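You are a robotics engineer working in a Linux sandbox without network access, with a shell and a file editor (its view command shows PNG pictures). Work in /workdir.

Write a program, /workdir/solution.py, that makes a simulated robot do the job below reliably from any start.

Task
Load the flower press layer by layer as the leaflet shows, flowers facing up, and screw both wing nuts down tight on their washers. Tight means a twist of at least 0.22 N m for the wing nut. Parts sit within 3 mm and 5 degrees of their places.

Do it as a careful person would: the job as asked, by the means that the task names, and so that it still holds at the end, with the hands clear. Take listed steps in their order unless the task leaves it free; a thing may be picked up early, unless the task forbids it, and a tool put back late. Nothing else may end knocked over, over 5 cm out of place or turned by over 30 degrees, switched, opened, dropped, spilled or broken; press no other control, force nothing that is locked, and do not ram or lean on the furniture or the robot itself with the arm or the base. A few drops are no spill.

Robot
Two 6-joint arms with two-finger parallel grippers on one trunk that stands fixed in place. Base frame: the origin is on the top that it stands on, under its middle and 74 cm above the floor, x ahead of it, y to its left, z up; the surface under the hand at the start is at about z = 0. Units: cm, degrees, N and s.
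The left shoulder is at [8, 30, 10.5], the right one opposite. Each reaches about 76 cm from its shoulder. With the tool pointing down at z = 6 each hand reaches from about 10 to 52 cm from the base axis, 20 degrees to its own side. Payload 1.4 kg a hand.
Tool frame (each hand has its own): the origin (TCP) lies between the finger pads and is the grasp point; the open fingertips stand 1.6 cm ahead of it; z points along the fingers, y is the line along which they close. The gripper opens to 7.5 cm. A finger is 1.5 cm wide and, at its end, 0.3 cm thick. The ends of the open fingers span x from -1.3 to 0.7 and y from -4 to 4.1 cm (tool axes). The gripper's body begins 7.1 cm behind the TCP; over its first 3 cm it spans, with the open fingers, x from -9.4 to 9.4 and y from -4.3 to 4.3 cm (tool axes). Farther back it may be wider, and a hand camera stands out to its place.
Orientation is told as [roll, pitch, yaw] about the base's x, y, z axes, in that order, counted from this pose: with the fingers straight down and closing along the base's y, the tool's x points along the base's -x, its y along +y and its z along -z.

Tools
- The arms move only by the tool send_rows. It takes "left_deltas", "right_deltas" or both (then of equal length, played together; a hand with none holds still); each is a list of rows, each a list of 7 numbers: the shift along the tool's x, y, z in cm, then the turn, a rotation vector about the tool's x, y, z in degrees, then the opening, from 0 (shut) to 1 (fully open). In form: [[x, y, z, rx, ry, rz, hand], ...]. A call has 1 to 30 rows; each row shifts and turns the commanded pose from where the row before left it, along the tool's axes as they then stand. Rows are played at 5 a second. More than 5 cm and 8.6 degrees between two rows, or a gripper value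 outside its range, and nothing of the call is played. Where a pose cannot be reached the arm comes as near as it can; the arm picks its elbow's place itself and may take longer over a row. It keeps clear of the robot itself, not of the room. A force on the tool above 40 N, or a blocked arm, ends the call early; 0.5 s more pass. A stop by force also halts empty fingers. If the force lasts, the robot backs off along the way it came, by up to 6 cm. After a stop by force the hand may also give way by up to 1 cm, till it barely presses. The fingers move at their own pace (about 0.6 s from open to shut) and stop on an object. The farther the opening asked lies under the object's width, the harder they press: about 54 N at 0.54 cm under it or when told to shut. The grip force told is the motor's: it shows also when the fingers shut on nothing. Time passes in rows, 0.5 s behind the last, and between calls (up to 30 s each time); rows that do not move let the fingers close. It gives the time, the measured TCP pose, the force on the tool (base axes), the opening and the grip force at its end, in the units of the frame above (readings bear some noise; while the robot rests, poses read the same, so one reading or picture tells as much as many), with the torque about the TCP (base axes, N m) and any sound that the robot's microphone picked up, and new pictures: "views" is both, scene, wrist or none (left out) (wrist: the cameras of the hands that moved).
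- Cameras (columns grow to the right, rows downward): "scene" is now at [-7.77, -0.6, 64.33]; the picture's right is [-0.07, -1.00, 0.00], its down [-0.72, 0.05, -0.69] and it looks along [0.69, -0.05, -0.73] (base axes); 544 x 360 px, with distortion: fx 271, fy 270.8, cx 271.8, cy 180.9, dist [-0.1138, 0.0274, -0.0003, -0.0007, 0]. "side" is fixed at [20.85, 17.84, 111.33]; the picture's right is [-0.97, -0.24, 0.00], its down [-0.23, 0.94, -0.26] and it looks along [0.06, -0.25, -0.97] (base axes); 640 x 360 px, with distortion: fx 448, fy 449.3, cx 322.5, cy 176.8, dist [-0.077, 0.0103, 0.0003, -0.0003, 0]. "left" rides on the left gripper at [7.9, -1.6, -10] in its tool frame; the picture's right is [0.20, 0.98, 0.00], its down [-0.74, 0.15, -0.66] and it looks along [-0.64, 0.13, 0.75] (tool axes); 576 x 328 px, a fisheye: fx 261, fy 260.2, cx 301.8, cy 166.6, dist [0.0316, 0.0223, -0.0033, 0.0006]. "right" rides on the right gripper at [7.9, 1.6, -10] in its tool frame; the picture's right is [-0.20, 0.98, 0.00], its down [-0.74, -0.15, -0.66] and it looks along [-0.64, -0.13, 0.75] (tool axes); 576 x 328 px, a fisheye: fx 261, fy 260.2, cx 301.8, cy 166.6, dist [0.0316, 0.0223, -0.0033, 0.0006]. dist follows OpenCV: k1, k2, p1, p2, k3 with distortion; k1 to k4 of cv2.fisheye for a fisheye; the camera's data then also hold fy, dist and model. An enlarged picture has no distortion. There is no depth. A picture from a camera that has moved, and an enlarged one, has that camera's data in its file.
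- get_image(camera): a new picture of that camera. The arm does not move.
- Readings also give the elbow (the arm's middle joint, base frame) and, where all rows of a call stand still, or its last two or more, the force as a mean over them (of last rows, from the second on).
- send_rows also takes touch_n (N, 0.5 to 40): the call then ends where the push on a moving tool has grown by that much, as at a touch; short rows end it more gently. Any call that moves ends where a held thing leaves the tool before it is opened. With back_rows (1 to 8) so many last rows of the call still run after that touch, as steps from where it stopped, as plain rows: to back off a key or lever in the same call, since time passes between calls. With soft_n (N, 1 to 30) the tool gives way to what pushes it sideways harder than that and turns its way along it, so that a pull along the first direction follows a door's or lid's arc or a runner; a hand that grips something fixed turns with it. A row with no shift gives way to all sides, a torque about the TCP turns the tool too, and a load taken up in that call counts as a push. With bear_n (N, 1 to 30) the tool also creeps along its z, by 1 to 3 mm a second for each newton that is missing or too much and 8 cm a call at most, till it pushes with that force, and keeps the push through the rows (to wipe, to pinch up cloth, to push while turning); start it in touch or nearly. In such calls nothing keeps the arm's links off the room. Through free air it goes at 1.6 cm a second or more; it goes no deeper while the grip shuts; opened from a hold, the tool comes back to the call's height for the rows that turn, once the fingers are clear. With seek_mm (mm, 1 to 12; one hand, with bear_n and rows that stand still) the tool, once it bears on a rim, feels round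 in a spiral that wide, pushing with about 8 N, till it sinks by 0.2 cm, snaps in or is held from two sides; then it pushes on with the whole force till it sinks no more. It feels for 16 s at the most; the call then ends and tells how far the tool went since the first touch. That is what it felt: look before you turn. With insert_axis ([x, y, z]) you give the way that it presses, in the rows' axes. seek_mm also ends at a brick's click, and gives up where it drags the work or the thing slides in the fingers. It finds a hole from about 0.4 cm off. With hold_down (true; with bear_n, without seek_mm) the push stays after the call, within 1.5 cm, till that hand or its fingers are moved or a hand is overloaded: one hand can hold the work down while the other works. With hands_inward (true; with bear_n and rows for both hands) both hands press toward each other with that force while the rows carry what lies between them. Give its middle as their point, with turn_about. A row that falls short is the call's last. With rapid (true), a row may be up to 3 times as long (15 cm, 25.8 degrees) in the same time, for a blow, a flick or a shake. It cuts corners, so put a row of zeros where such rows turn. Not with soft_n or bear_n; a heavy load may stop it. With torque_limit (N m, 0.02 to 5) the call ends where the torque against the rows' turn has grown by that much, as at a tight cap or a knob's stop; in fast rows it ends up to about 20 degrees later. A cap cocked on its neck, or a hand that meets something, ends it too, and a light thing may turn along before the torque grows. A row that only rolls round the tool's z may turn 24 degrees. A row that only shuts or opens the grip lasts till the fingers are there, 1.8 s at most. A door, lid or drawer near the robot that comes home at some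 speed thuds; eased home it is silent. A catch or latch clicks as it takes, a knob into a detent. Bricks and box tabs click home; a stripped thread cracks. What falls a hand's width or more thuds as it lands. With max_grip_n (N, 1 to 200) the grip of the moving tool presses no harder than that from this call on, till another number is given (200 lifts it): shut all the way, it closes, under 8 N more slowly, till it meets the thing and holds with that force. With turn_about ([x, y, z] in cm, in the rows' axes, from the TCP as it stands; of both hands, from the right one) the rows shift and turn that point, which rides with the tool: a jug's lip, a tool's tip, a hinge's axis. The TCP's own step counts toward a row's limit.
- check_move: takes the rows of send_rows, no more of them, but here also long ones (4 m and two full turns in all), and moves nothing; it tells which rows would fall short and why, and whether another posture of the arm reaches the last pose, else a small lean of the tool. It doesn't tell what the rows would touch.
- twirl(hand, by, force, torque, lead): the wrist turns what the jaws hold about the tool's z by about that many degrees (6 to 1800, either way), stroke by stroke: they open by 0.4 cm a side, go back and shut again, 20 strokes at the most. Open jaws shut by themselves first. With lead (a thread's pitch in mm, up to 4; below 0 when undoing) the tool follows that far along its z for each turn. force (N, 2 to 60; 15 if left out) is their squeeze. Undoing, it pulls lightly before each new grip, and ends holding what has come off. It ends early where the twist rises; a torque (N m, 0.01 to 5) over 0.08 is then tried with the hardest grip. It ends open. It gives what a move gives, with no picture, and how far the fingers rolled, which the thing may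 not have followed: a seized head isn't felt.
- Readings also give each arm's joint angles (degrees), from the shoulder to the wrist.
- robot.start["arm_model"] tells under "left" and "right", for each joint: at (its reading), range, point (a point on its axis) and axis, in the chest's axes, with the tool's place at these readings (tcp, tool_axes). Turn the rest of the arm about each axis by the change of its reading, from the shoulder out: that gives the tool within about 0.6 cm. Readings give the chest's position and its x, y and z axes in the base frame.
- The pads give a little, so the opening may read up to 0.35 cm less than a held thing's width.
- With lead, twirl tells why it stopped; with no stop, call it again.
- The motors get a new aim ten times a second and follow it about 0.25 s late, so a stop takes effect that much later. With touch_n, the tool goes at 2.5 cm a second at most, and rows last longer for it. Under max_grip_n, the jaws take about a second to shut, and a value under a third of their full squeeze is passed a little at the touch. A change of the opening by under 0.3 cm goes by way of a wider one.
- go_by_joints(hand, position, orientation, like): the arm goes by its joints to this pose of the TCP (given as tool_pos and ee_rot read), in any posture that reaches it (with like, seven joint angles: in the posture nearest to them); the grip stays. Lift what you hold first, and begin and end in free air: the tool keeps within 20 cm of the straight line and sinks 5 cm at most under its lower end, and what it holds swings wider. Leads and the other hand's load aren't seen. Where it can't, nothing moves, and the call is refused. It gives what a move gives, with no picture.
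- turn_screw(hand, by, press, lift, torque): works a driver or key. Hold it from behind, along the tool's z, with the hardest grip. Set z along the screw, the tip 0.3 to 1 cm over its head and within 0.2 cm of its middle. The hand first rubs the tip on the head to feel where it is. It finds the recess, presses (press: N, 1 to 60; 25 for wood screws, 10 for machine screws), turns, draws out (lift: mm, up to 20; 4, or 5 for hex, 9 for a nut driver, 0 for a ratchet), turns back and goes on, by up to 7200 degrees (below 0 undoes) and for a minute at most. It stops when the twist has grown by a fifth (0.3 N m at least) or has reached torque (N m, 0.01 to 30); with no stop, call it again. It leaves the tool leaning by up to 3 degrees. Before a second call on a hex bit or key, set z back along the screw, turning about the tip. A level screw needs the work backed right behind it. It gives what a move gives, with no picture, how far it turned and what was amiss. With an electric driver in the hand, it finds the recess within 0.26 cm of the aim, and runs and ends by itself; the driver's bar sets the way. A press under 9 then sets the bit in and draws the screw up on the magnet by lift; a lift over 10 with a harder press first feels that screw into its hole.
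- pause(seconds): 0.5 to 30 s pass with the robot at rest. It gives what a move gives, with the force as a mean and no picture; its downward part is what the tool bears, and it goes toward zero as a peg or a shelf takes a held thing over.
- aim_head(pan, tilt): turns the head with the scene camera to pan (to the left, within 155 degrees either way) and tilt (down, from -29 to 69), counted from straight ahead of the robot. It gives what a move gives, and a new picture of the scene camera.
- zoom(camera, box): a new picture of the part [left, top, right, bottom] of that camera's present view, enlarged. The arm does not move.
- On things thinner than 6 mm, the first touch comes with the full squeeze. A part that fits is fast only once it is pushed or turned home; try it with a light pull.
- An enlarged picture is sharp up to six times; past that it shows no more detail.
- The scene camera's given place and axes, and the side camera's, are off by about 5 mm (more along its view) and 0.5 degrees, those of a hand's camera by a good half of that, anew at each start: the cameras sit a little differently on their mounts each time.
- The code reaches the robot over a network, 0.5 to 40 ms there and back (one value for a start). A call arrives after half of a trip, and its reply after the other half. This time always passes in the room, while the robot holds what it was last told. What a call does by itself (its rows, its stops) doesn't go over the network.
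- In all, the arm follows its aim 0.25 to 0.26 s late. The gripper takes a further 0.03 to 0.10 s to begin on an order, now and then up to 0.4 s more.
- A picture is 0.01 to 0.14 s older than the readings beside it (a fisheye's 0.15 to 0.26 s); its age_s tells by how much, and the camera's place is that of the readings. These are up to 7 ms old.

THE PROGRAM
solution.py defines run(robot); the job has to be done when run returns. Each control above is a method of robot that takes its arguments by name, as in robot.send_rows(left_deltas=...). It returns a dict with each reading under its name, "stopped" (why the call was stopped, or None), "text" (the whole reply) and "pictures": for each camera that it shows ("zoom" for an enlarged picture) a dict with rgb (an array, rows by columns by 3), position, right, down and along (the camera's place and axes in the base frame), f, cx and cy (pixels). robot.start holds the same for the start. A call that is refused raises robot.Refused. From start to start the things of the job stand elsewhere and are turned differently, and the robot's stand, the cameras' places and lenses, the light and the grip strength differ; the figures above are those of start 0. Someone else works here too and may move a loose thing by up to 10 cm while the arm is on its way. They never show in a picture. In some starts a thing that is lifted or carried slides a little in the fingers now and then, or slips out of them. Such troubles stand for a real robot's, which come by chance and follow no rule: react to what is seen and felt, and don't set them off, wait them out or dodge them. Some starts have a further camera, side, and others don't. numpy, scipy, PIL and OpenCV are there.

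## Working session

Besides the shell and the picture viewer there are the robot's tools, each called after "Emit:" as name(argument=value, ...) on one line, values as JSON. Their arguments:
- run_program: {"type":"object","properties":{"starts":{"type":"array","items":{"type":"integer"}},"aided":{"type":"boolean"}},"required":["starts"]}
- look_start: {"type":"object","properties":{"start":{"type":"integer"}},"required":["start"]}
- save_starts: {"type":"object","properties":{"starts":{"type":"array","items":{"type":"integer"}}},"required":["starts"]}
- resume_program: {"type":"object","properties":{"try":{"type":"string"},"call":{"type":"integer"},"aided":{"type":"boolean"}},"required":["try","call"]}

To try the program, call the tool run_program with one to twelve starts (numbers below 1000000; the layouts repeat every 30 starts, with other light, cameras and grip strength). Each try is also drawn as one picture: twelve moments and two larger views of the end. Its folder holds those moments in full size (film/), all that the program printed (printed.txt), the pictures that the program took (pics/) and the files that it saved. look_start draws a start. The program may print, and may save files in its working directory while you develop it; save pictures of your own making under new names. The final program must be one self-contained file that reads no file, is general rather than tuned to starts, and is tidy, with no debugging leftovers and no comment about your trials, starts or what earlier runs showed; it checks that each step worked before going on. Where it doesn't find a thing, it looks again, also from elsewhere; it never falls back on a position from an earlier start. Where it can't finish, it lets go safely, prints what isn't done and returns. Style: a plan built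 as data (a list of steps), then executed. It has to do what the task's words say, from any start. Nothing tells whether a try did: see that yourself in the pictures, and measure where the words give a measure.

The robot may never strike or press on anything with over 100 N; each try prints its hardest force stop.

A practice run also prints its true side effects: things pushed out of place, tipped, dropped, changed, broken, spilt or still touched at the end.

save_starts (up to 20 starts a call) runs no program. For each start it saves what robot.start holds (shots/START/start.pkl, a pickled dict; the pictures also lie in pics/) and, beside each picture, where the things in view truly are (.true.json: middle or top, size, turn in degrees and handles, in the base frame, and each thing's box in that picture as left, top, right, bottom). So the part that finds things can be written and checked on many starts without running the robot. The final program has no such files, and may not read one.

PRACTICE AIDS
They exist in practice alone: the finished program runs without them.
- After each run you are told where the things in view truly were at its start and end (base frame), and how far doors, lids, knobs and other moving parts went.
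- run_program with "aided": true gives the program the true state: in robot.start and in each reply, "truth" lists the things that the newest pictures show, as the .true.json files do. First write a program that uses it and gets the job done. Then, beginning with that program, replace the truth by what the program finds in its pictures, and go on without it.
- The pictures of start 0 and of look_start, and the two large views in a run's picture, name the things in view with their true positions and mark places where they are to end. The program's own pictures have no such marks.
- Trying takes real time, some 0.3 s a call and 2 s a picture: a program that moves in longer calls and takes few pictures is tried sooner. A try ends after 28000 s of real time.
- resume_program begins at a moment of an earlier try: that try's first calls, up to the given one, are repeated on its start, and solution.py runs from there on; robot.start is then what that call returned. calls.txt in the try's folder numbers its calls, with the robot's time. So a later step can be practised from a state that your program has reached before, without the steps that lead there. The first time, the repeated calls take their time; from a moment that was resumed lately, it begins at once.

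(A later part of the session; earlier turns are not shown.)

```bash
cd /workdir; cat src/e_find.py src/f_place.py
```

```text
# ---------------------------------------------------------------- finding things by their colour

TONES = {"board": (0, 0, 0), "table": (-0.08, -0.09, 0.17), "press": (-0.01, 0.12, -0.16), "card": (-0.34, 0.17, -0.24),
         "yellow sheet": (0.26, -0.1, -0.16), "blue sheet": (0.08, -0.25, 0.31), "blotter": (0.25, -0.1, 0.17),
         "plate": (-0.61, 0.21, -0.06), "washer": (0.1, -0.08, 0.16)}


class TopView:
    """The views' tones as seen from straight above, if everything lay at the height of `middle`."""

    def __init__(self, views, middle, half, scale):
        xs, ys = (np.arange(-h, h, 1 / scale) for h in half)
        self.points, self.scale = middle + np.stack(np.meshgrid(xs, ys, 0, indexing="ij"), -1)[:, :, 0], scale
        self.tones, self.seen_by = np.zeros(self.points.shape), np.full(self.points.shape[:2], -1)
        for index, view in enumerate(views):
            at = view.pixels(self.points)
            new = view.shows(at) & (self.seen_by < 0)
            self.tones[new], self.seen_by[new] = view.tones(view.sample(at))[new], index

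    def likeness(self, kind, rivals):
        odds = {name: np.exp(-0.5 * length((self.tones - TONES[name]) / [0.15, 0.06, 0.07]) ** 2) for name in {kind, *rivals}}
        return np.where(self.seen_by < 0, 0.25, odds[kind] / (sum(odds.values()) + 0.002))

    def match(self, likeness, outside, reach, yaws):
        """The score and pose at which a figure best covers the likeness, with a rim that does not.

        outside(x, y) tells how far outside the figure a point lies.
        """
        steps = np.arange(-int(reach * self.scale), int(reach * self.scale) + 1) / self.scale
        x, y = np.meshgrid(steps, steps, indexing="ij")
        best = (-1, None)
        for yaw in yaws:
            c, s = np.cos(np.radians(yaw)), np.sin(np.radians(yaw))
            distance = outside(c * x + s * y, c * y - s * x)
            inside, rim = distance < 0, (distance > 0) & (distance < 0.5 + 0.07 * reach)
            scores = cv2.filter2D(likeness.astype(np.float32), -1, inside / inside.sum() - 0.7 * rim / rim.sum(),
                                  borderType=cv2.BORDER_CONSTANT)
            at = np.unravel_index(scores.argmax(), scores.shape)
            if scores[at] > best[0]:
                best = (scores[at], pose(self.points[at], turn(Z * yaw)))
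        return best

    def covered(self, where, outside):
        local = carry(inverse(where), self.points)
        return outside(local[..., 0], local[..., 1]) < 0.5


def outside_strip(x, y):
    return np.maximum(np.abs(x) - HALF_WIDTH, np.abs(y) - HALF_LENGTH)


def outside_washer(x, y):
    return np.hypot(x, y) - WASHER_RADIUS


def outside_board(x, y):
    low, high = BOARD_BOX
    return np.maximum.reduce([low[0] - x, x - high[0], low[1] - y, y - high[1]])


def underside(part):
    """Points of a part that may bear on what it lies on."""
    if part.kind == "nut":
        return part.shape.points[::3]
    spots = grid((HALF_WIDTH, 0.25), (HALF_LENGTH, 0.25), 0)
    return spots[(outside_washer if part.kind == "washer" else outside_strip)(spots[:, 0], spots[:, 1]) < 0]


def afloat(part, shift, supports):
    """How high a part, if shifted, is above what is under it; a bolt through a hole does not count."""
    points = carry(part.world, underside(part)) + shift
    return np.sort(points[:, 2] - heights(points, supports))[0 if part.kind == "nut" else 10]


def come_to_rest(part, eye, supports):
    """Slides a part along the line of sight until it lies on something."""
    ray = (part.middle - eye) / (part.middle - eye)[2]
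    for z in np.arange(min(9.0, eye[2] - 4), -1.5, -0.3):
        rise = z - part.place[2]
        if (gap := afloat(part, ray * rise, supports)) < 0.15:
            part.local = shifted(part.local, ray * (rise - gap))
            return


def pin_down(views, part, others, spreads, enough=0.72):
    """Fits a part to the views, searching around its pose if need be. Returns the share of its outline on edges."""
    start, fine = part.local, (5, 4, 3, 2, 2)
    quality = fit(views, [part], {part: spreads}, others, fine)[part][0]
    if quality < enough:
        first, part.local = part.local, start
        blur = max(view.focal[0] / length(view.frame.place - part.place) for view in views) * 0.05 + 1
        strip = part.shape.radius > 5
        shifts = grid((0.6, 0.15), (1.8, 0.15), (0.9, 0.15), 0, 0, 0) if strip else grid(*[(0.8, 0.1)] * 3, 0, 0, 0)
        turns = grid(0, 0, 0, (14, 1), (8, 2), (4, 1)) if strip else grid(0, 0, 0, (24, 4), (24, 4), 0)
        for size in (1, 0.5):
            for steps in (shifts, turns):
                search(views, [part], part, size * steps @ np.kron(np.eye(2), part.local[:3, :3].T), others, blur)
        second = fit(views, [part], {part: [0.4] * 3 + [5] * 3}, others, (8, 6) + fine)[part][0]
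        if second > quality + 0.08:
            return second
        part.local = first
    return quality


def find_flat_parts(views, kind, count, supports, area):
    """Up to so many strips or washers."""
    washer = kind == "washer"
    top = TopView(views, *area, 7 if washer else 3)
    likeness = top.likeness(kind, [name for name in TONES if name != "washer"])
    outside, reach, yaws = (outside_washer, 2, [0]) if washer else (outside_strip, 10.5, np.arange(-90, 90, 5))
    found = []
    for _ in range(count + 3):
        score, where = top.match(likeness, outside, reach, yaws)
        if score < 0.2 or len(found) == count:
            break
        covered = top.covered(where, outside)
        likeness[covered] = 0
        part = Thing(kind, part_shape(kind), where)
        eye = views[top.seen_by[covered].max()].frame.place
        part.local = shifted(where, -Z * THICKNESS[kind])
        come_to_rest(part, eye, supports)
        search(views, [part], part, grid((0.5, 0.1), (0.5, 0.1), 0, 0, 0, 0 if washer else (3, 1)), supports + [part], 1)
        if pin_down(views, part, supports + [part], [0.3, 0.3, 0, 0, 0, 2]) > 0.5:
            come_to_rest(part, eye, supports)
            found.append(part)
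    return found


def is_brass(tones):
    green, red, blue = np.moveaxis(tones, -1, 0)
    return (blue < np.minimum(-0.45, -2.2 * red)) & (red > -0.15) & (green > -2)


def find_nuts(views, count, supports, area):
    """Rough places of up to so many nuts."""
    top = TopView(views, *area, 6)
    patches = is_brass(top.tones)
    labels, number = ndimage.label(ndimage.binary_dilation(patches, iterations=3))
    sizes = ndimage.sum(patches, labels, np.arange(1, number + 1)) / top.scale ** 2
    found = []
    for index in [i for i in np.argsort(-sizes) if 0.2 < sizes[i] < 16][:count]:
        patch = patches & (labels == index + 1)
        nut = Thing("nut", part_shape("nut"), pose(top.points[patch].mean(0) - Z))
        come_to_rest(nut, views[top.seen_by[patch].max()].frame.place, supports)
        found.append(nut)
    return found


class Silhouette:
    """The brass in a view around a point, to compare poses of a nut with. Small patches of glare beside it may be metal too."""
    SIZE = 96

    def __init__(self, view, point):
        self.view, self.into = view, inverse(view.frame.world)
        self.scale = self.SIZE / 8 * length(point - view.frame.place) / view.focal[0]
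        self.corner = view.pixels(point) - self.SIZE / 2 / self.scale
        at = self.corner + np.stack(np.meshgrid(*[np.arange(self.SIZE)] * 2), -1) / self.scale
        self.shown = view.shows(at)
        colours = view.sample(at, cv2.GaussianBlur(view.image, (0, 0), 0.8))
        brass = is_brass(view.tones(colours)) & self.shown
        self.metal, beside = brass.copy(), ndimage.binary_dilation(brass, iterations=2)
        for channel in (0, 1):
            blobs, _ = ndimage.label(colours[..., channel] > 243)
            small = np.bincount(blobs.ravel()) < 3.5 * (self.SIZE / 8) ** 2
            self.metal |= small[blobs] & np.isin(blobs, blobs[beside]) & self.shown
        labels, _ = ndimage.label(ndimage.binary_dilation(self.metal, iterations=4))
        self.metal &= labels == np.bincount(labels[brass], minlength=1).argmax()
        self.brass = brass & self.metal

    def drawn(self, where):
        image = np.zeros((self.SIZE, self.SIZE), np.uint8)
        for solid in part_shape("nut").solids:
            at = (self.view.project(carry(self.into @ where, solid)) - self.corner) * self.scale
            cv2.fillConvexPoly(image, cv2.convexHull((at * 8).astype(np.int32)), 1, shift=3)
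        return (image > 0) & self.shown

    def centred(self, where):
        """The pose, shifted so that its picture is centred on the brass and, if seen from close by, about as large."""
        drawn = self.drawn(where)
        if not drawn.any() or not self.brass.any():
            return where
        down, right = (np.argwhere(self.metal).mean(0) - np.argwhere(drawn).mean(0)) * 8 / self.SIZE
        where = shifted(where, self.into[:3, :3].T @ [right, down, 0])
        ray = carry(where, part_shape("nut").middle) - self.view.frame.place
        model, seen = (cv2.contourArea(cv2.convexHull(np.argwhere(mask).astype(np.int32))) + 1 for mask in (drawn, self.metal))
        farther = np.clip(length(ray) * (np.sqrt(0.92 * model / seen) - 1), -2.5, 2.5)
        return shifted(where, unit(ray) * farther * (length(ray) < 30))


def match_nut(views, nut, others, any_way):
    """Finds a nut's pose from its silhouettes and then its edges. Returns how well both agree, from 0 to 1."""
    shapes = [Silhouette(view, nut.middle) for view in views]

    def overlap(where):
        pairs = [(shape.drawn(where), shape) for shape in shapes]
        return sum((a & b.metal).sum() for a, b in pairs) / (sum((a | b.brass).sum() for a, b in pairs) + 1)

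    def about_middle(axes):
        return pose(nut.middle - axes @ nut.shape.middle, axes)

    def climbed(where):
        score, tilt = overlap(where), 7 * (slope(where) > 0.01)
        for size in (1, 1, 1, 0.5, 0.5, 0.25):
            for step in np.vstack([np.eye(6), -np.eye(6)]) * [0.2, 0.2, 0.2, tilt, tilt, 7] * size:
                trial = nudged(where @ pose(nut.shape.middle), step) @ pose(-nut.shape.middle)
                if (better := overlap(trial)) > score:
                    score, where = better, trial
        return where

    def likeliest(count, tilts, spins):
        turns = [turn(Z * yaw) @ turn(Y * tilt) @ turn(Z * spin) for tilt in tilts for spin in spins
                 for yaw in range(0, 360 if tilt else 180, 20 if len(tilts) > 1 else 10)]
        return sorted((shapes[0].centred(about_middle(axes)) for axes in turns), key=overlap)[-count:]

    def restful(where):
        return parent is None and abs(where[2, 1]) < 0.15 and np.abs(slope(where) - RESTING_TILTS).min() < 8

    results, parent = [], nut.parent
    guesses = [nut.world] + ([] if parent else [shapes[0].centred(nut.world)])
    if any_way:
        guesses += [guess for tilt in RESTING_TILTS for guess in likeliest(2, [tilt], [0])]
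        guesses += likeliest(4, (35, 65, 90, LYING, 150, 180), (0, -35, 35, 90))
    reaches = (10, 8, 6, 4, 3, 2) if length(views[0].frame.place - nut.middle) < 30 else (6, 4, 3, 2, 2)
    for where in guesses:
        nut.local, nut.parent = climbed(where), None
        quality = fit(views, [nut], {nut: [0.3] * 3 + [6] * 3}, others, reaches)[nut][0]
        results.append((overlap(nut.local), quality, nut.local))
    shared, quality, nut.local = max(results, key=lambda result: result[0] + result[1] + 0.1 * restful(result[2]))
    nut.attach(parent)
    return min((shared + quality) / 2, 3.5 * shared)

# ---------------------------------------------------------------- the workplace as it is seen

TRAVEL_Z = 13.0
PRESS_PLAY = np.array([0.13, 0.13, 0, 0, 0, 0.5])
SEARCH_AREA = (np.array([-8, 0, 3.0]), (24, 48))


def hand_pose(place, yaw, lean=0.0):
    """Fingers down; a lean above zero tips the hand toward its camera's side."""
    return pose(place, turn(Z * yaw) @ turn(Y * -lean) @ DOWN)


def at_height(p, z):
    return shifted(p, Z * (z - p[2, 3]))


def overall(agreements):
    shares, amounts = np.array(list(agreements.values())).T
    return shares @ amounts / (amounts.sum() + 1e-9), amounts.sum()


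class Workplace:
    """Keeps track of the board, the press, the parts and the hands."""

    def __init__(self, robot):
        self.robot = robot
        self.base = Frame(pose([-35, 0, 0]))
        self.head = Frame(pose(), self.base)
        self.board, self.press = Thing("board", board_shape(), pose()), Thing("press", press_shape(), pose())
        self.bolts = Thing("bolts", bolts_shape(), pose())
        self.fixtures = [self.board, self.press, self.bolts]
        self.backdrop = Thing("backdrop", Shape([np.vstack([box((15, -60, 0), (40, 60, 6.5)), box((30, -60, 0), (40, 60, 28))])], (), 2), pose())
        self.arms = [Arm(robot, side, self.base) for side in ("left", "right")]
        self.loose, self.fitted, self.board_colours = [], [], {}
        self.take_head_picture(robot.start["pictures"]["scene"])

    @property
    def things(self):
        return self.fixtures + self.loose + self.fitted

    @property
    def stack(self):
        return [part for part in self.fitted if part.shape.radius > 5]

    def held_by(self, arm):
        return next((part for part in self.loose if part.parent is arm.tool), None)

    def clearance(self, thing, ignored=()):
        """How far a thing keeps from the table and from all other things."""
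        gaps = [gap_between(thing, other) for other in self.things + [self.backdrop] if other not in ignored]
        return min(gaps + [carry(thing.world, thing.shape.corners)[:, 2].min()])

    def hand_clearance(self, tool, gap, part=None):
        return self.clearance(Thing("hand", hand_shape(round(gap, 1)), tool), [part])

    def body_clearance(self, tool):
        return self.clearance(Thing("hand", hand_shape(), tool), self.loose)

    def press_clearance(self, tool, gap):
        """How far the hand keeps from the press, also if the fingers should shut."""
        hands = [Thing("hand", hand_shape(round(width, 1)), tool) for width in (gap, gap / 2, 0)]
        return min(gap_between(hand, thing) for hand in hands for thing in [self.press, self.bolts] + self.fitted)

    # ---- pictures

    def balanced(self, view):
        """Gives the view the colour that the bare board has in its camera."""
        points = grid((16, 1), (37, 1), 0) + [-3, 0, BOARD_TOP + 0.05]
        points = points[view.shows(view.pixels(points))]
        for thing in self.things:
            into = inverse(thing.world)
            points = points[~thing.shape.hides(carry(into, points), carry(into, view.frame.place))]
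        if len(points) > 100:
            self.board_colours[view.frame] = np.median(view.sample(view.pixels(points)), 0)
        view.board_colour = self.board_colours.get(view.frame, view.board_colour)
        return view

    def take_head_picture(self, picture):
        self.head.local = camera_pose(picture)
        self.head_whole = self.masked(picture)

    def masked(self, picture):
        view = View(picture, self.head)
        for arm in self.arms:
            for hull in arm.hulls():
                view.hide(hull, margin=max(1, int(view.focal[0] / 400)))
        return view

    def head_view(self, points):
        """An enlarged picture of the head's camera that holds the points."""
        size, at = self.head_whole.size, self.head_whole.pixels(points)
        half = size / 2 * np.clip((np.ptp(at, axis=0) / size).max() * 1.08, 1 / 6, 1)
        edges = np.clip((at.min(0) + at.max(0)) / 2, half, size - half) + [-half, half]
        picture = self.robot.zoom(camera="scene", box=edges.round().astype(int).ravel().tolist())["pictures"]["zoom"]
        return self.balanced(self.masked(picture))

    # ---- the board and the cameras

    def spot_board(self):
        """Finds the board in the head's whole picture. Returns how well it and the press show there."""
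        view, trial = self.head_whole, Frame(pose())
        view.frame = Frame(self.head.local)
        top = TopView([view], [35, 0, BOARD_TOP], (35, 70), 1.5)
        warmth = top.tones[..., 1] - top.tones[..., 2]
        wood = np.clip((warmth - np.percentile(warmth[top.seen_by == 0], 20)) / 0.1 - 1, -1, 1) * (top.seen_by == 0)
        trial.local = at_height(top.match(wood, outside_board, 48, np.arange(-20, 21, 2))[1], 0)
        things = [Thing(t.kind, t.shape, pose(), trial) for t in self.fixtures]
        search([view], things, trial, grid((3, 0.5), (4, 1), 0, 0, 0, (3, 1)), things, 1.2)
        search([view], things[1:], trial, grid((0.9, 0.3), (7, 0.3), 0, 0, 0, 0), things, 1.0)
        search([view], things, trial, grid((0.9, 0.3), (0.6, 0.3), 0, 0, 0, (4, 0.5)), things, 1.0)
        quality = fit([view], things, {trial: [2, 2, 0, 0, 0, 2]}, things, (3, 2, 2))[things[1]][0]
        view.frame, self.base.local = self.head, inverse(trial.local)
        for arm in self.arms:
            arm.take(arm.reply)
        return quality

    def aim_head(self, point):
        ray = carry(inverse(self.base.local), point) - self.head.local[:3, 3]
        tilt = np.degrees(np.arctan2(-ray[2], length(ray[:2])))
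        self.take_head_picture(self.robot.aim_head(pan=float(heading(ray)), tilt=float(min(tilt, 68)))["pictures"]["scene"])

    def overview(self):
        """Two enlarged pictures of the board and the table in front of it."""
        return [self.head_view(box((-29, -3 * s, 0), (14, 43 * s, 3))) for s in (1, -1)]

    def locate_head(self, views):
        """Measures the head's place from the board. Returns how well the press shows."""
        things = self.fixtures
        search(views, things, self.head, grid((1, 0.25), (1, 0.25), (1.5, 0.5), 0, 0, 0), things, 2)
        return fit(views, things, {self.head: [1, 1, 1, 0.7, 0.7, 0.7]}, things, (5, 4, 3, 2, 2, 2))[self.press][0]

    def landmarks(self, arm):
        """The board, the press, the top of its stack, and the strips that lie about."""
        strips = [part for part in self.loose if part.shape.radius > 5 and part.parent is not arm.tool]
        return self.fixtures + self.stack[-1:] + strips

    def locate_hand(self, arm):
        """Measures where the hand is from a picture of its camera, which it returns."""
        view, marks, others, expected = arm.view(), self.landmarks(arm), self.things, arm.tool.local
        practised = len(arm.calibration.angles) > 0
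        quality, amount = 0, 0
        if practised:
            quality, amount = overall(fit([view], marks, {arm.tool: [0.4] * 3 + [1] * 3}, others, (10, 7, 5, 3, 2, 2)))
        if quality < 0.75:
            first, arm.tool.local = arm.tool.local, expected
            view.frame = Frame(arm.camera.world)
            for size in (0.5, 0.3) if practised else (1, 1, 0.5):
                search([view], marks, view.frame, size * grid(0, 0, 0, (7.2, 1.2), (7.2, 1.2), (8.4, 1.2)), others, 3)
                search([view], marks, view.frame, size * grid((2, 0.5), (2, 0.5), (1.5, 0.5), 0, 0, 0), others, 2.5)
            arm.tool.local, view.frame = view.frame.local @ inverse(arm.camera.local), arm.camera
            second = overall(fit([view], marks, {arm.tool: [1] * 3 + [2] * 3}, others, (12, 9, 7, 5, 3, 2, 2)))
            if second[0] > quality + 0.05:
                quality, amount = second
            else:
                arm.tool.local = first
        if quality > (0.45 if practised else 0.55):
            arm.fix(arm.tool.local, amount > 300 and quality > 0.55)
        else:
            arm.tool.local = expected
        return self.balanced(view)

    # ---- the parts

    def screen(self, view, kind, sought=None):
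        """Masks what might be taken for a part of this kind: the known ones, and for nuts all that is yellow."""
        stack = self.stack
        for thing in self.things:
            if thing.kind in (kind, "yellow sheet" if kind == "nut" else kind) and thing not in stack[:-1] + [sought]:
                view.hide(thing.shape.corners, thing)
        if kind == "nut" and stack:
            corners = box((-HALF_WIDTH, -HALF_LENGTH, BASE_TOP), carry(stack[-1].world, stack[-1].shape.corners).max(0))
            for axis in (0, 1):
                face = corners[corners[:, axis] * view.frame.place[axis] > 0]
                if abs(view.frame.place[axis]) > abs(face[0, axis]):
                    view.hide(face)

    def find_parts(self, views, wanted):
        """Adds the parts that the views show, until there are so many of each kind."""
        for kind in sorted(set(wanted), key=lambda name: (name == "nut", name == "washer", name)):
            count = wanted.count(kind) - sum(part.kind == kind for part in self.loose)
            if count <= 0:
                continue
            masks = [view.mask.copy() for view in views]
            for view in views:
                self.screen(view, kind)
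            if kind != "nut":
                self.loose += find_flat_parts(views, kind, count, self.things, SEARCH_AREA)
            for nut in find_nuts(views, count + 4, self.things, SEARCH_AREA) if kind == "nut" else []:
                if count > 0 and self.confirm_nut(nut, views[0].frame):
                    self.loose.append(nut)
                    count -= 1
            for view, mask in zip(views, masks):
                view.mask, view.maps = mask, {}

    def confirm_nut(self, nut, camera):
        """Measures a nut in an enlarged picture. Returns whether it is there."""
        arm = next((arm for arm in self.arms if arm.camera is camera), None)
        view = self.balanced(arm.close_view(nut.middle, 60)) if arm else self.head_view(nut.middle + box([-3] * 3, [3] * 3))
        self.screen(view, "nut", nut)
        score = match_nut([view], nut, list({*self.things, nut}), True)
        others = [thing for thing in self.things if thing is not nut]
        come_to_rest(nut, view.frame.place, [thing for thing in others if thing.kind != "nut"])
        return score > 0.5 and all(length(t.middle - nut.middle) > 1.5 for t in others if t.kind == "nut")

    def follow_part(self, views, part):
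        """Fits a part that should be near its known pose. Returns whether it is there."""
        if part.kind == "nut":
            close = [view for view in views if view.model is None]
            return match_nut(close, part, self.things, False) > 0.64 or match_nut(close, part, self.things, True) > 0.5
        spreads = [0.3, 0.3, 0.1, 0.5, 0.5, 2] if part.parent is None else [0.2] * 3 + [2] * 3
        return pin_down(views, part, self.things, spreads) > 0.45

    def anchor(self, arm, nut, views, earlier):
        """Corrects the hand's place by a lying nut, which the head may have seen earlier, for where little of the board shows."""
        nut.attach(arm.tool)
        if earlier is not None:
            ray, miss = unit(earlier - self.head.place), earlier - nut.middle
            miss -= ray * (ray @ miss)
            if length(miss) < 2.5:
                arm.tool.local = shifted(arm.tool.local, miss)
                fit(views, self.landmarks(arm), {arm.tool: [0.1, 0.1, 0.4, 0.7, 0.7, 0.7]}, self.things, (9, 7, 5, 3, 2, 2))
        gap = afloat(nut, 0, [thing for thing in self.things if thing is not nut])
        arm.fix(shifted(arm.tool.local, -Z * gap * (abs(gap) < 0.8)), False)
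        nut.attach(None)

    def refine(self, arm, part, views):
        """Fits the hand and a part to all views at once. Returns a score for how well everything agrees."""
        marks = [mark for mark in self.landmarks(arm) if mark not in (part, self.bolts)]
        free = {arm.tool: [0.1] * 3 + [0.6] * 3, part: [0.2] * 3 + [2] * 3}
        agreements = fit(views, marks + [part], free, self.things, (5, 4, 3, 2, 2))
        return 2 * overall(agreements)[0] + agreements[part][0]

    def measure_bolts(self, views):
        fit(views, [self.bolts], {self.bolts: [0.05, 0.05, 0, 0, 0, 0.25]}, self.things, (8, 6, 4, 3, 2))
        self.bolts.local = nudged(pose(), np.clip(step_to(self.bolts.local, pose()), -PRESS_PLAY, PRESS_PLAY))

    def look_at(self, arm, part, with_head=False, earlier=None):
        """Measures the hand and a part, and with the head also the bolts. Returns whether the part is where it was.

        A held strip screens the board from the hand's camera, so the hand is then also placed by the head's view.
        """
        views, small = [self.locate_hand(arm)], part.shape.radius < 5
        if small:
            views.append(self.balanced(arm.close_view(part.middle, 60)))
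        if with_head:
            views.append(self.head_view(part.middle + box(*np.outer([-1, 1], [3, 3, 3] if small else [4, 10, 3]))))
        screened = with_head and not small and part.parent is arm.tool
        start, outcomes = (arm.tool.local, part.local), []
        for by_head in (False, True) if screened else (False,):
            arm.tool.local, part.local = start
            if self.follow_part(views[:1] if by_head else views, part):
                if by_head:
                    search(views[1:], [part], arm.tool, grid((0.6, 0.05), (0.3, 0.1), 0, 0, 0, 0), self.things, 1)
                if part.kind == "nut" and not with_head:
                    self.anchor(arm, part, views, earlier)
                score = self.refine(arm, part, views) if with_head else 0
                outcomes.append((score, arm.tool.local, part.local))
        _, arm.tool.local, part.local = max(outcomes, key=lambda outcome: outcome[0], default=(0, *start))
        if outcomes and with_head:
            arm.fix(arm.tool.local, False)
            if not screened:
                self.measure_bolts(views[-2:])
        return bool(outcomes)
```

```bash
cd /workdir; cat src/d_kin.py; cat dev/hooks.py dev/full.py; cat sh2.sh show.sh; cat tmp/rep.py tmp/ed.py
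```

```text
# ---------------------------------------------------------------- arms

JOINTS = [0, 1, 3, 4, 5, 6]


def read_pose(reply, side):
    roll, pitch, yaw = reply[side + "_ee_rot"]
    return pose(reply[side + "_tool_pos"], turn(Z * yaw) @ turn(Y * pitch) @ turn(X * roll) @ DOWN)


class Chain:
    """The arm's kinematics in the robot's base frame."""

    def __init__(self, model, chest):
        self.home, self.limits = np.array(model["at"])[JOINTS], np.array(model["range"])[JOINTS]
        self.points, self.axes = np.array(model["point"])[JOINTS] + chest, unit(np.array(model["axis"])[JOINTS])
        self.tool = pose(np.array(model["tcp"]) + chest, squared(np.array(model["tool_axes"]).T))

    def links(self, angles):
        """The tool's pose, and a point on each joint's axis with that axis."""
        rotation, shift, points, axes = np.eye(3), np.zeros(3), [], []
        for axis, point, angle in zip(self.axes, self.points, angles - self.home):
            points.append(rotation @ point + shift)
            axes.append(rotation @ axis)
            rotation = rotation @ turn(axis * angle)
            shift = points[-1] - rotation @ point
        return pose(shift, rotation) @ self.tool, np.array(points), np.array(axes)

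    def forward(self, angles):
        return self.links(angles)[0]

    def jacobian(self, angles):
        tool, points, axes = self.links(angles)
        return tool, np.vstack([np.radians(np.cross(axes, tool[:3, 3] - points)).T, axes.T])

    def solve(self, target, angles):
        """Joint angles near the given ones that reach the pose, limits aside; None if there are none."""
        for _ in range(30):
            tool, jacobian = self.jacobian(angles)
            miss = step_to(target, tool)
            if np.abs(miss).max() < 1e-3:
                return angles
            step = np.linalg.solve(jacobian.T @ jacobian + 1e-4 * np.eye(6), jacobian.T @ miss)
            angles = angles + step * min(1, 25 / np.abs(step).max())
        return None

    def guess(self, target):
        """A posture with the elbow up that faces the pose and is rolled like it."""
        wrist = carry(target, [-4.5, 0, -16]) - self.points[0]
        angles = np.array([heading(wrist) * np.sign(self.axes[0, 2]), 25, 85, 65, 90, 0])
        tool, _, axes = self.links(angles)
        angles[5] = wrapped(heading(target[:3, 1]) - heading(tool[:3, 1])) * np.sign(axes[5, 2])
        return angles

    def room(self, angles):
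        """The least distance of a joint from its limit."""
        return np.minimum(angles - self.limits[:, 0], self.limits[:, 1] - angles).min()


class Calibration:
    """Learns from the hand camera's fixes how far the true joint angles lie from those read."""
    PLAY = np.array([0.25, 0.03, 0.03, 0.06, 0.12, 0.1])

    def __init__(self):
        self.angles, self.ways, self.errors, self.gains = (np.zeros((0, 6)) for _ in range(4))

    def likeness(self, angles, way):
        apart = ((angles - self.angles) * [1, 1, 1, 1, 1, 0.4]) ** 2
        smooth = 9 + 0.5 * np.exp(-apart.sum(1) / 5000) + 0.03 * np.exp(-apart.sum(1) / 300)
        return smooth[:, None] + (0.5 * self.PLAY) ** 2 * way * self.ways

    def add(self, angles, way, true_angles):
        self.angles, self.ways = np.vstack([self.angles, angles]), np.vstack([self.ways, way])
        self.errors = np.vstack([self.errors, true_angles - angles + self.PLAY * way])
        likeness = np.array([self.likeness(a, w) for a, w in zip(self.angles, self.ways)])
        noise = 0.01 * np.eye(len(self.angles))
        self.gains = np.array([np.linalg.solve(likeness[..., j] + noise, self.errors[:, j]) for j in range(6)]).T

    def offset(self, angles, way):
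        return (self.likeness(angles, way) * self.gains).sum(0) - self.PLAY * way


class Arm:
    """Moves one hand through poses on the board, making up for its joints' friction and play."""
    LAG = np.array([[-0.5, -1.6, -0.7, -1.0, -0.75, -0.65], [0.45, 1.05, 0.55, 0.7, 0.6, 0.6]])
    RUN_UP = np.array([0.8, 0.7, 0.7, 0.7, 1.2, 1.2])
    MARGIN = 2.5

    def __init__(self, robot, side, base):
        self.robot, self.side, self.base = robot, side, base
        self.sign = 1 if side == "left" else -1
        self.chain = Chain(robot.start["arm_model"][side], np.array(robot.start["chest position"]))
        self.calibration = Calibration()
        self.lag, self.way, self.slip = self.LAG.copy(), np.zeros(6), np.zeros(6)
        self.tool = Frame(pose())
        mount = inverse(read_pose(robot.start, side)) @ camera_pose(robot.start["pictures"][side])
        self.camera = Frame(mount, self.tool)
        self.first_view = View(robot.start["pictures"][side], self.camera)
        self.opening, self.in_step, self.lost_hold = 1.0, False, False
        self.take(robot.start)
        self.aim, self.commanded = self.angles, read_pose(robot.start, side)

    def take(self, reply):
        self.reply, self.gap = reply, reply[self.side + "_finger_gap"]
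        rounded = np.array(reply[self.side + "_joint angles"])[JOINTS]
        angles = self.chain.solve(read_pose(reply, self.side), rounded)
        self.angles = rounded if angles is None else angles
        self.tool.local = self.base.world @ self.chain.forward(self.true_angles())

    @property
    def shoulder(self):
        return carry(self.base.world, self.chain.points[0])

    def bearing(self, point):
        return heading(point - self.shoulder)

    def true_angles(self):
        return self.angles + self.calibration.offset(self.angles, self.way) + self.slip

    def fix(self, seen, learn):
        """Takes the tool's pose as the camera has measured it."""
        angles = self.chain.solve(inverse(self.base.world) @ seen, self.true_angles())
        if angles is not None:
            if learn:
                self.calibration.add(self.angles, self.way, angles)
            self.slip = angles - self.angles - self.calibration.offset(self.angles, self.way)
        self.tool.local = seen

    def angles_for(self, target):
        """True joint angles for a pose of the tool with the elbow up, limits aside; None if there are none."""
        target = inverse(self.base.world) @ target
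        angles = self.chain.solve(target, self.chain.guess(target))
        return None if angles is None else np.r_[angles[:5], wrapped(angles[5])]

    def room_at(self, target):
        """How many degrees the joints have to spare at this pose; negative if it is out of reach."""
        angles = self.angles_for(target)
        if angles is None:
            return -99.0
        return min(self.chain.room(angles - self.calibration.offset(angles, 0)), angles[2] - 25) - self.MARGIN

    def nearest_angles(self, target, near=None):
        """Angles that bring the tool to the pose's place, leaning it where a joint is at its limit."""
        if near is None and (near := self.angles_for(target)) is None:
            near = self.true_angles()
        target = inverse(self.base.world) @ target
        limits = self.chain.limits + self.calibration.offset(near, 0)[:, None] + [self.MARGIN, -self.MARGIN]
        limits[2, 0] = 15
        angles = np.clip(near, *limits.T)
        weight = np.diag([1, 1, 1, 0.02, 0.02, 0.004]) @ np.kron(np.eye(2), target[:3, :3].T)
        for _ in range(15):
            tool, jacobian = self.chain.jacobian(angles)
            step = optimize.lsq_linear(weight @ jacobian, weight @ step_to(target, tool),
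                                       np.clip(limits.T - angles, -10, 10), method="bvls").x
            angles = angles + step
            if np.abs(step).max() < 1e-3:
                break
        if length(self.chain.forward(angles)[:3, 3] - target[:3, 3]) > 1:
            raise Trouble(f"the {self.side} arm cannot reach far enough")
        return angles

    def path(self, targets, pace):
        """True joint angles along straight lines through the poses, about `pace` cm apart."""
        path, start, angles = [], self.tool.local, self.true_angles()
        for target in targets:
            first, last = angles, self.nearest_angles(target)
            shift = target[:3, 3] - start[:3, 3]
            swing = max(np.abs(last - first)[[0, 5]].max(), length(step_to(target, start)[3:]))
            count = int(np.ceil(max(length(shift) / pace, swing / min(7, 5 * pace), 1e-6)))
            shares = np.arange(1, count + 1) / count
            if count > 2:
                shares = np.r_[0.4 / count, shares[:-1], 1 - 0.3 / count, 1]
            for share in shares:
                axes = (self.base.world @ self.chain.forward(first + (last - first) * share))[:3, :3]
                angles = self.nearest_angles(pose(start[:3, 3] + shift * share, axes), angles)
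                path.append(angles)
            start = target
        return path

    def move(self, *targets, pace=2.0, **options):
        return self.follow(self.path(targets, pace), **options)

    def follow(self, path, free=True, wait=4, **options):
        """Plays true joint angles. In free air, the friction that shows at the end is remembered."""
        far, aims = self.true_angles(), []
        way, start_way = self.way.copy(), self.way.copy()
        moved = np.zeros(6, bool)
        self.slip = self.slip * np.exp(-length(path[-1] - far) ** 2 / 600)
        for angles in path:
            back = ((angles - far) * way <= 0) & (np.abs(angles - far) > 0.08)
            way = np.where(back, np.sign(angles - far), way)
            ahead = (angles - far) * way > 0
            far, moved = np.where(ahead, angles, far), moved | ahead
            wanted = far - self.slip - self.calibration.offset(far - self.calibration.offset(far, way), way)
            lag = np.where(way > 0, self.lag[1], np.where(way < 0, self.lag[0], 0))
            aims.append(np.clip(wanted + lag * np.where(way == start_way, 1, 0.9), *(self.chain.limits.T + [[0.3], [-0.3]])))
        self.way = way
        reply = self.send(aims + aims[-1:] * wait, **options)
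        if free and np.abs(self.aim - self.angles).max() > 3.5:
            self.lose_step()
        elif free and not reply["stopped"]:
            for j in np.nonzero(moved)[0]:
                row = int(way[j] > 0)
                mean = (self.lag[row, j] + self.aim[j] - self.angles[j]) / 2
                self.lag[row, j] = np.clip(mean, self.LAG[row, j] - 0.8, self.LAG[row, j] + 0.8)
        return reply

    def send(self, aims, **options):
        rows = []
        for aim in aims:
            whole = inverse(self.commanded) @ self.chain.forward(aim)
            count = int(np.ceil(max(length(whole[:3, 3]) / 4.5, length(turn_of(whole[:3, :3])) / 8.2, 1e-6)))
            for i in range(1, count + 1):
                reached = self.chain.forward(self.aim + (aim - self.aim) * i / count)
                row = inverse(self.commanded) @ reached
                rows.append([*map(float, row[:3, 3]), *map(float, turn_of(row[:3, :3])), self.opening])
                self.commanded = reached
            self.aim = aim
        for first in range(0, len(rows), 30):
            self.take(self.robot.send_rows(**{self.side + "_deltas": rows[first:first + 30]}, **options))
            self.lost_hold |= "left the tool" in (self.reply["stopped"] or "")
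            if self.reply["stopped"] or "would meet" in self.reply["text"]:
                self.lose_step()
                break
        return self.reply

    def lose_step(self):
        """After a stop the command is only known to lie near the reading."""
        self.aim, self.commanded, self.in_step = self.angles, self.chain.forward(self.angles), False

    def regain_step(self):
        """Makes the commanded pose known again. To be called in free air."""
        if self.in_step:
            return
        aim = np.clip(self.angles, *(self.chain.limits.T + [[0.5], [-0.5]]))
        target = self.chain.forward(aim)
        axes = target[:3, :3] @ DOWN
        angles = np.degrees([np.arctan2(axes[2, 1], axes[2, 2]), -np.arcsin(axes[2, 0]), np.arctan2(axes[1, 0], axes[0, 0])])
        try:
            self.take(self.robot.go_by_joints(hand=self.side, position=target[:3, 3].tolist(), orientation=angles.tolist(),
                                              like=np.insert(aim, 2, 0).tolist()))
        except self.robot.Refused:
            return
        self.aim, self.commanded, self.in_step = aim, target, True

    def may_go(self, targets, margin):
        """Asks the robot whether its own body is in the way through the poses, or within some degrees of the last."""
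        try:
            path = self.path(targets, 6)
        except Trouble:
            return False
        path = [path[round(i)] for i in np.linspace(0, len(path) - 1, min(len(path), 18))]
        path += list(path[-1] + margin * np.vstack([np.eye(6), -np.eye(6)]))
        poses = [self.commanded] + [self.chain.forward(a - self.calibration.offset(a, 0)) for a in path]
        rows = [[*map(float, step[:3, 3]), *map(float, turn_of(step[:3, :3])), self.opening]
                for step in (inverse(a) @ b for a, b in zip(poses, poses[1:]))]
        return "would meet" not in self.robot.check_move(**{self.side + "_deltas": rows})["text"]

    def approach(self, target, within):
        """Comes down on a pose until the readings put the tool there. Joints stick in short moves, so each takes a run-up."""
        for _ in range(5):
            goal = self.nearest_angles(target)
            rise = self.nearest_angles(shifted(target, Z), goal) - goal
            back = 1.5 * rise + np.where(rise < -0.05, -1, 1) * self.RUN_UP
            self.follow([goal + back * share for share in (1, 1, 1, 0.5, 0)])
            miss = step_to(self.base.world @ self.chain.forward(goal), self.tool.local)
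            if length(miss * [1, 1, 0.3, 0.05, 0.05, 0.1]) < within or not self.in_step:
                return
        if length(miss[:2]) > 0.35:
            self.lose_step()

    def ease(self):
        """Takes the twist off the last joint."""
        self.send([np.r_[self.aim[:5], self.angles[5]]] * 3)

    def grip(self, gap, force=None):
        """Opens or shuts the fingers to a gap in cm."""
        self.opening, self.lost_hold = float(np.clip(gap / 7.5, 0, 1)), False
        self.send([self.aim] * 3, **({} if force is None else {"max_grip_n": force}))

    def view(self, picture=None):
        """A new picture of the hand's camera, with the hand itself masked."""
        view = View(picture or self.robot.get_image(camera=self.side)["pictures"][self.side], self.camera)
        for hull in Fingers(self.gap).hulls() + HAND_BODY:
            view.hide(hull, self.tool, max(2, int(view.focal[0] / 130)))
        return view

    def close_view(self, point, half):
        """An enlarged picture of the hand's camera around a point."""
        edges = np.clip(self.first_view.pixels(point), half, self.first_view.size - half) + [[-half], [half]]
        return self.view(self.robot.zoom(camera=self.side, box=edges.ravel().astype(int).tolist())["pictures"]["zoom"])

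    def hulls(self):
        """Convex lumps, as points on the board, that together enclose the arm."""
        _, joints, _ = self.chain.links(self.true_angles())
        joints = list(carry(self.base.world, joints[[0, 1, 2, 3]])) + [carry(self.tool.local, [-4.5, 0, z]) for z in (-18, -11)]
        ball = 4.6 * unit(grid((1, 1), (1, 1), (1, 1)))
        lumps = [np.vstack([a + ball, b + ball]) for a, b in zip(joints, joints[1:])]
        return lumps + [carry(self.tool.local, hull) for hull in hand_shape(round(self.gap, 1)).solids]

    def find_mount(self):
        """Measures where the camera sits on the hand from how it sees the open fingers."""
        view, fingers = self.first_view, Thing("fingers", Fingers(self.gap), pose(), self.tool)
        expected = {self.camera: self.camera.local}
        search([view], [fingers], self.camera, grid((0.9, 0.1), (0.7, 0.1), 0, 0, 0, 0))
        return fit([view], [fingers], {self.camera: [0.3] * 3 + [0.2] * 3}, reaches=(6, 5, 4, 3, 2, 2), expected=expected)[fingers][0]


# ======== development only
import pickle,time,os,sys,traceback
np.set_printoptions(precision=2,suppress=True,linewidth=220)
class Rob:
    def __init__(s,r,n=0): s.r,s.n,s.start,s.Refused,s.truth=r,n,r.start,r.Refused,None
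    def __getattr__(s,name):
        f=getattr(s.r,name)
        def call(**k):
            if time.time()-T0>4500 and not s.__dict__.get('cap'): s.cap=1; raise RuntimeError('dev time cap')
            s.n+=1; o=f(**k)
            if o.get('truth'): s.truth=o['truth']
            if name in('get_image','zoom'): PICS.append(o['pictures'])
            if o.get('stopped'): say('STOPPED',name,o['stopped'])
            for l in o['text'].split('\n'):
                if name!='check_move' and ('out of reach' in l or 'sound' in l or 'heard' in l): say('TEXT',l[:200])
            return o
        return call
ROB=None; PICS=[]; NEW=[]; T0=time.time()
_print=print; LOG=open('log.txt','w')
def say(*a): _print(f'[{ROB.n}]',*[round(float(x),2) if isinstance(x,(float,np.floating)) else x for x in a],flush=True,file=LOG)
def print(*a): _print(*a,flush=True); say('PRINT',*a)
_vi=View.__init__
def _init(s,*a): _vi(s,*a); NEW.append(s)
View.__init__=_init
def _overlay(v,things):
    im=v.image.astype(np.uint8).copy(); cs,_=cv2.findContours(v.mask,cv2.RETR_LIST,cv2.CHAIN_APPROX_SIMPLE); cv2.drawContours(im,cs,-1,(0,255,255),1)
    for t in traces_of([v],things,things):
        t.snap(2); good=(np.abs(t.misses())<1.2)&(t.trust>0)
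        for u,g in zip(t.at,good): cv2.circle(im,(int(u[0]*16),int(u[1]*16)),9,(0,200,0) if g else (255,0,0),-1,cv2.LINE_AA,4)
    return im
def dump(w,tag):
    ims=[_overlay(v,w.things) for v in NEW[-4:]]; NEW.clear()
    if ims:
        h=max(i.shape[0] for i in ims); cv2.imwrite(f'o{ROB.n:04d}_{tag}.jpg',np.hstack([np.pad(i,((0,h-i.shape[0]),(0,0),(0,0))) for i in ims])[...,::-1])
NM={'press card':'card','yellow flower sheet':'yellow sheet','blue flower sheet':'blue sheet','white blotter':'blotter','press plate':'plate','press washer':'washer','wing nut':'nut'}
def terr(w,p):
    if not ROB.truth or getattr(w,'c',None) is None: return ''
    e=[p.middle+w.c-t['centre'] for t in ROB.truth if NM.get(t['name'])==p.kind]
    return min(e,key=length) if e else ''
def wrap(cls,name,after):
    f=getattr(cls,name)
    def g(s,*a,**k):
        pre=a[0].tool.local if a and isinstance(a[0],Arm) else None
        r=f(s,*a,**k); after(s,r,pre,*a); return r
    setattr(cls,name,g)
Q=[]
for _n in ('overall','pin_down','match_nut'):
    def _mk(f,n):
        def g(*a,**k): r=f(*a,**k); Q.append(n[0]+str(np.round(r,2))); return r
        return g
    globals()[_n]=_mk(globals()[_n],_n)
def qs(): s=' '.join(Q); Q.clear(); return s
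def _look(s,r,pre,arm,part,*a):
    say('look',arm.side[0],part.kind,r,qs(),'tool',step_to(arm.tool.local,pre),'part',part.place,'tilt',slope(part.world),'bolt',np.array(s.off_bolts(part)) if a and a[0] else '','err',terr(s,part),'press',step_to(s.bolts.local,pose())[[0,1,5]] if a and a[0] else ''); dump(s,part.kind[:4])
wrap(Workplace,'look_at',_look)
wrap(Workplace,'find_parts',lambda s,r,pre,*a:(say('found',qs(),*[f'{p.kind[:4]}{p.place}{slope(p.world):.0f}' for p in s.loose]),dump(s,'find')))
wrap(Handling,'calibrate',lambda s,r,pre,arm:Q and (say('calib',qs(),arm.calibration.errors[-1]),dump(s,'cal')))
wrap(Arm,'grip',lambda s,r,pre,*a:say('grip',a,s.gap,s.reply[s.side+'_gripper_force']))
def _d(a,tool): return f"{a.side[0]} {tool[:3,3]} lean {180-slope(tool):.0f} j{a.angles_for(tool).round()}"
wrap(Handling,'best_grasp',lambda s,r,pre,part,o,so: (so is None or apart(so.tool,r.tool)>0.6) and say('grasp',_d(r.arm,r.tool),'w',r.width,'gap',r.gap,'askew',askew(part,r.tool),'t',round(time.time()-T0)))
wrap(Job,'plan_rest',lambda s,r,pre,arm,nut,t: say('rest',r[:3,3],slope(r),_d(arm,r@inverse(nut.local))))
_MG=Arm.may_go
wrap(Arm,'may_go',lambda s,r,pre,t,m: r or say('barred',_d(s,t[-1])))
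class _P(pickle.Pickler):
    def persistent_id(s,o):
        if isinstance(o,Rob): return 'rob'
        if isinstance(o,type) and globals().get(o.__name__) is o and o.__module__==Frame.__module__: return o.__name__
class _U(pickle.Unpickler):
    def persistent_load(s,i): return ROB if i=='rob' else globals()[i]
def save(job,i):
    for a in job.arms: a.first_view.maps={}; a.reply={k:v for k,v in a.reply.items() if k!='pictures'}
    job.head_whole.maps={}
    _P(open(f'cp{ROB.n}.pkl','wb')).dump((job,i)); say('CHECKPOINT',i,'t',time.time()-T0)
def load(robot,run,n):
    global ROB
    ROB=Rob(robot,n); job,i=_U(open(f'/workdir/runs/{run}/cp{n}.pkl','rb')).load()
    for p in job.loose+job.fitted: p.shape=part_shape(p.kind)
    for a in job.arms: a.lost_hold=False
    job.board.shape=board_shape(); job.press.shape=press_shape()
    if not hasattr(job,'bolts'):
        job.press.local=pose(); job.bolts=Thing('bolts',bolts_shape(),pose()); job.fixtures=[job.board,job.press,job.bolts]
    return job,i
def begin(robot):
    global ROB
    ROB=Rob(robot); job=Job(ROB,make_plan()); T=robot.start.get('truth')
    job.c=np.array([t for t in T if t['name']=='press base'][0]['centre'])*[1,1,0] if T else None
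    return job
import io
class _L(_P):
    def persistent_id(s,o):
        if isinstance(o,np.ndarray) and o.size>100000: return 'big'
        return _P.persistent_id(s,o)
_la=Workplace.look_at
def _rec(s,arm,part,*a):
    f=io.BytesIO(); _L(f).dump((s,arm,part,a)); PICS.clear(); r=_la(s,arm,part,*a)
    if ROB.truth and getattr(s,'c',None) is not None:
        pics=[{k:{**v,'rgb':cv2.imencode('.jpg',v['rgb'],[cv2.IMWRITE_JPEG_QUALITY,97])[1]} for k,v in p.items()} for p in PICS]
        pickle.dump((f.getvalue(),pics,ROB.truth),open(f'look{ROB.n:04d}.pkl','wb'))
    return r
Workplace.look_at=_rec
_att=Job.attempt
def _attempt(s,step):
    save(s,len(s.remaining)); say('STEP',step.action,step.kind,'clock',s.arms[0].reply.get('clock'),s.arms[1].reply.get('clock')); _att(s,step)
Job.attempt=_attempt
_mv=Arm.move
def _move(s,*a,**k):
    r=_mv(s,*a,**k)
    if k.get('free')==False: say('  mv',s.side[0],s.tool.place,round(heading(s.tool.local[:3,1])-90),'F',np.array(r[s.side+'_ft_force']),'T',r[s.side+'_torque'][2],'gap',s.gap)
    return r
Arm.move=_move
def run(robot):
    if RESUME:
        job,_=load(robot,*RESUME); Job.prepare=lambda s:None
    else: job=begin(robot)
    try:
        job.execute(); print('DONE',ROB.n,round(time.time()-T0))
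    except (Trouble, robot.Refused) as trouble:
        print(f"Stopped: {trouble}. Not done:", len(job.remaining))
    except Exception: print(traceback.format_exc())
    finally:
        job.stand_clear()
#!/bin/bash
# usage: sh2.sh run from to
/workdir/show.sh $1 260 | grep -v -e CHECK -e calib -e found | sed -E 's/o\[([.0-9]+) [0-9. ]+\]/o\1/g; s/ press.*//; s/out of reach, approached as far as the arm can//; s/np.float64//g; s/([0-9]\.[0-9]{2})[0-9]+/\1/g; s/ \]/]/g' | awk -v a=${2:-0} -v b=${3:-99999} '{k=substr($1,2)+0} k>=a && k<=b' | awk '/barred/{n++; next} {if(n) print "   (barred x" n ")"; n=0; print}'
#!/bin/bash
d=$(ls -d /workdir/runs/$1 /workdir/runs/$1* 2>/dev/null | sort | head -1); f=$d/log.txt; [ -f $f ] || f=$d/printed.txt; sed -E 's/ +/ /g; s/look //; s/True //; s/\[ /[/g; s/\b0\././g' $f | cut -c1-${2:-190}
exec(open('/workdir/tmp/lib.py').read())
import io
NM={'press card':'card','yellow flower sheet':'yellow sheet','blue flower sheet':'blue sheet','white blotter':'blotter','press plate':'plate','press washer':'washer','wing nut':'nut'}
class Mock:
    def nxt(s,**k):
        p=s.pics.pop(0); return {'pictures':{k:{**v,'rgb':cv2.imdecode(v['rgb'],1)} for k,v in p.items()}}
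    get_image=zoom=nxt
M=Mock()
class _U(pickle.Unpickler):
    def persistent_load(s,i): return M if i=='rob' else None if i=='big' else globals()[i]
NEW=[]; _vi=View.__init__
def _init(s,*a): _vi(s,*a); NEW.append(s)
View.__init__=_init
def get(f):
    b,pics,T=pickle.load(open(f,'rb')); M.pics=list(pics); job,arm,part,a=_U(io.BytesIO(b)).load(); NEW.clear()
    for p in job.loose+job.fitted: p.shape=part_shape(p.kind)
    job.board.shape=board_shape(); job.press.shape=press_shape()
    if not hasattr(job,'bolts'):
        job.press.local=pose(); job.bolts=Thing('bolts',bolts_shape(),pose()); job.fixtures=[job.board,job.press,job.bolts]
    job.bolts.shape=bolts_shape()
    return job,arm,part,a,T
def terr(job,p,T): return min([p.middle+job.c-t['centre'] for t in T if NM.get(t['name'])==p.kind] or [np.full(3,9.)],key=length)
Q=[]
for _n in ('overall','pin_down','match_nut'):
    def _mk(f,n):
        def g(*a,**k): r=f(*a,**k); Q.append(n[0]+str(np.round(r if n!='overall' else r[0],2))); return r
        return g
    globals()[_n]=_mk(globals()[_n],_n)
def qs(): s=' '.join(Q); Q.clear(); return s
def cp(f):
    job,i=_U(open('/workdir/runs/'+f,'rb')).load()
    for p in job.loose+job.fitted: p.shape=part_shape(p.kind)
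    job.board.shape=board_shape(); job.press.shape=press_shape()
    if not hasattr(job,'bolts'):
        job.press.local=pose(); job.bolts=Thing('bolts',bolts_shape(),pose()); job.fixtures=[job.board,job.press,job.bolts]
    return job
def sub(f,a,b,n=1):
    f='/workdir/'+f; s=open(f).read(); assert s.count(a)>=1,(f,a); open(f,'w').write(s.replace(a,b) if n==0 else s.replace(a,b,n))
def cut(f,start,end,new):
    f='/workdir/'+f; s=open(f).read(); a=s.index(start); b=s.index(end,a) if end else len(s); open(f,'w').write(s[:a]+new+s[b:])
```

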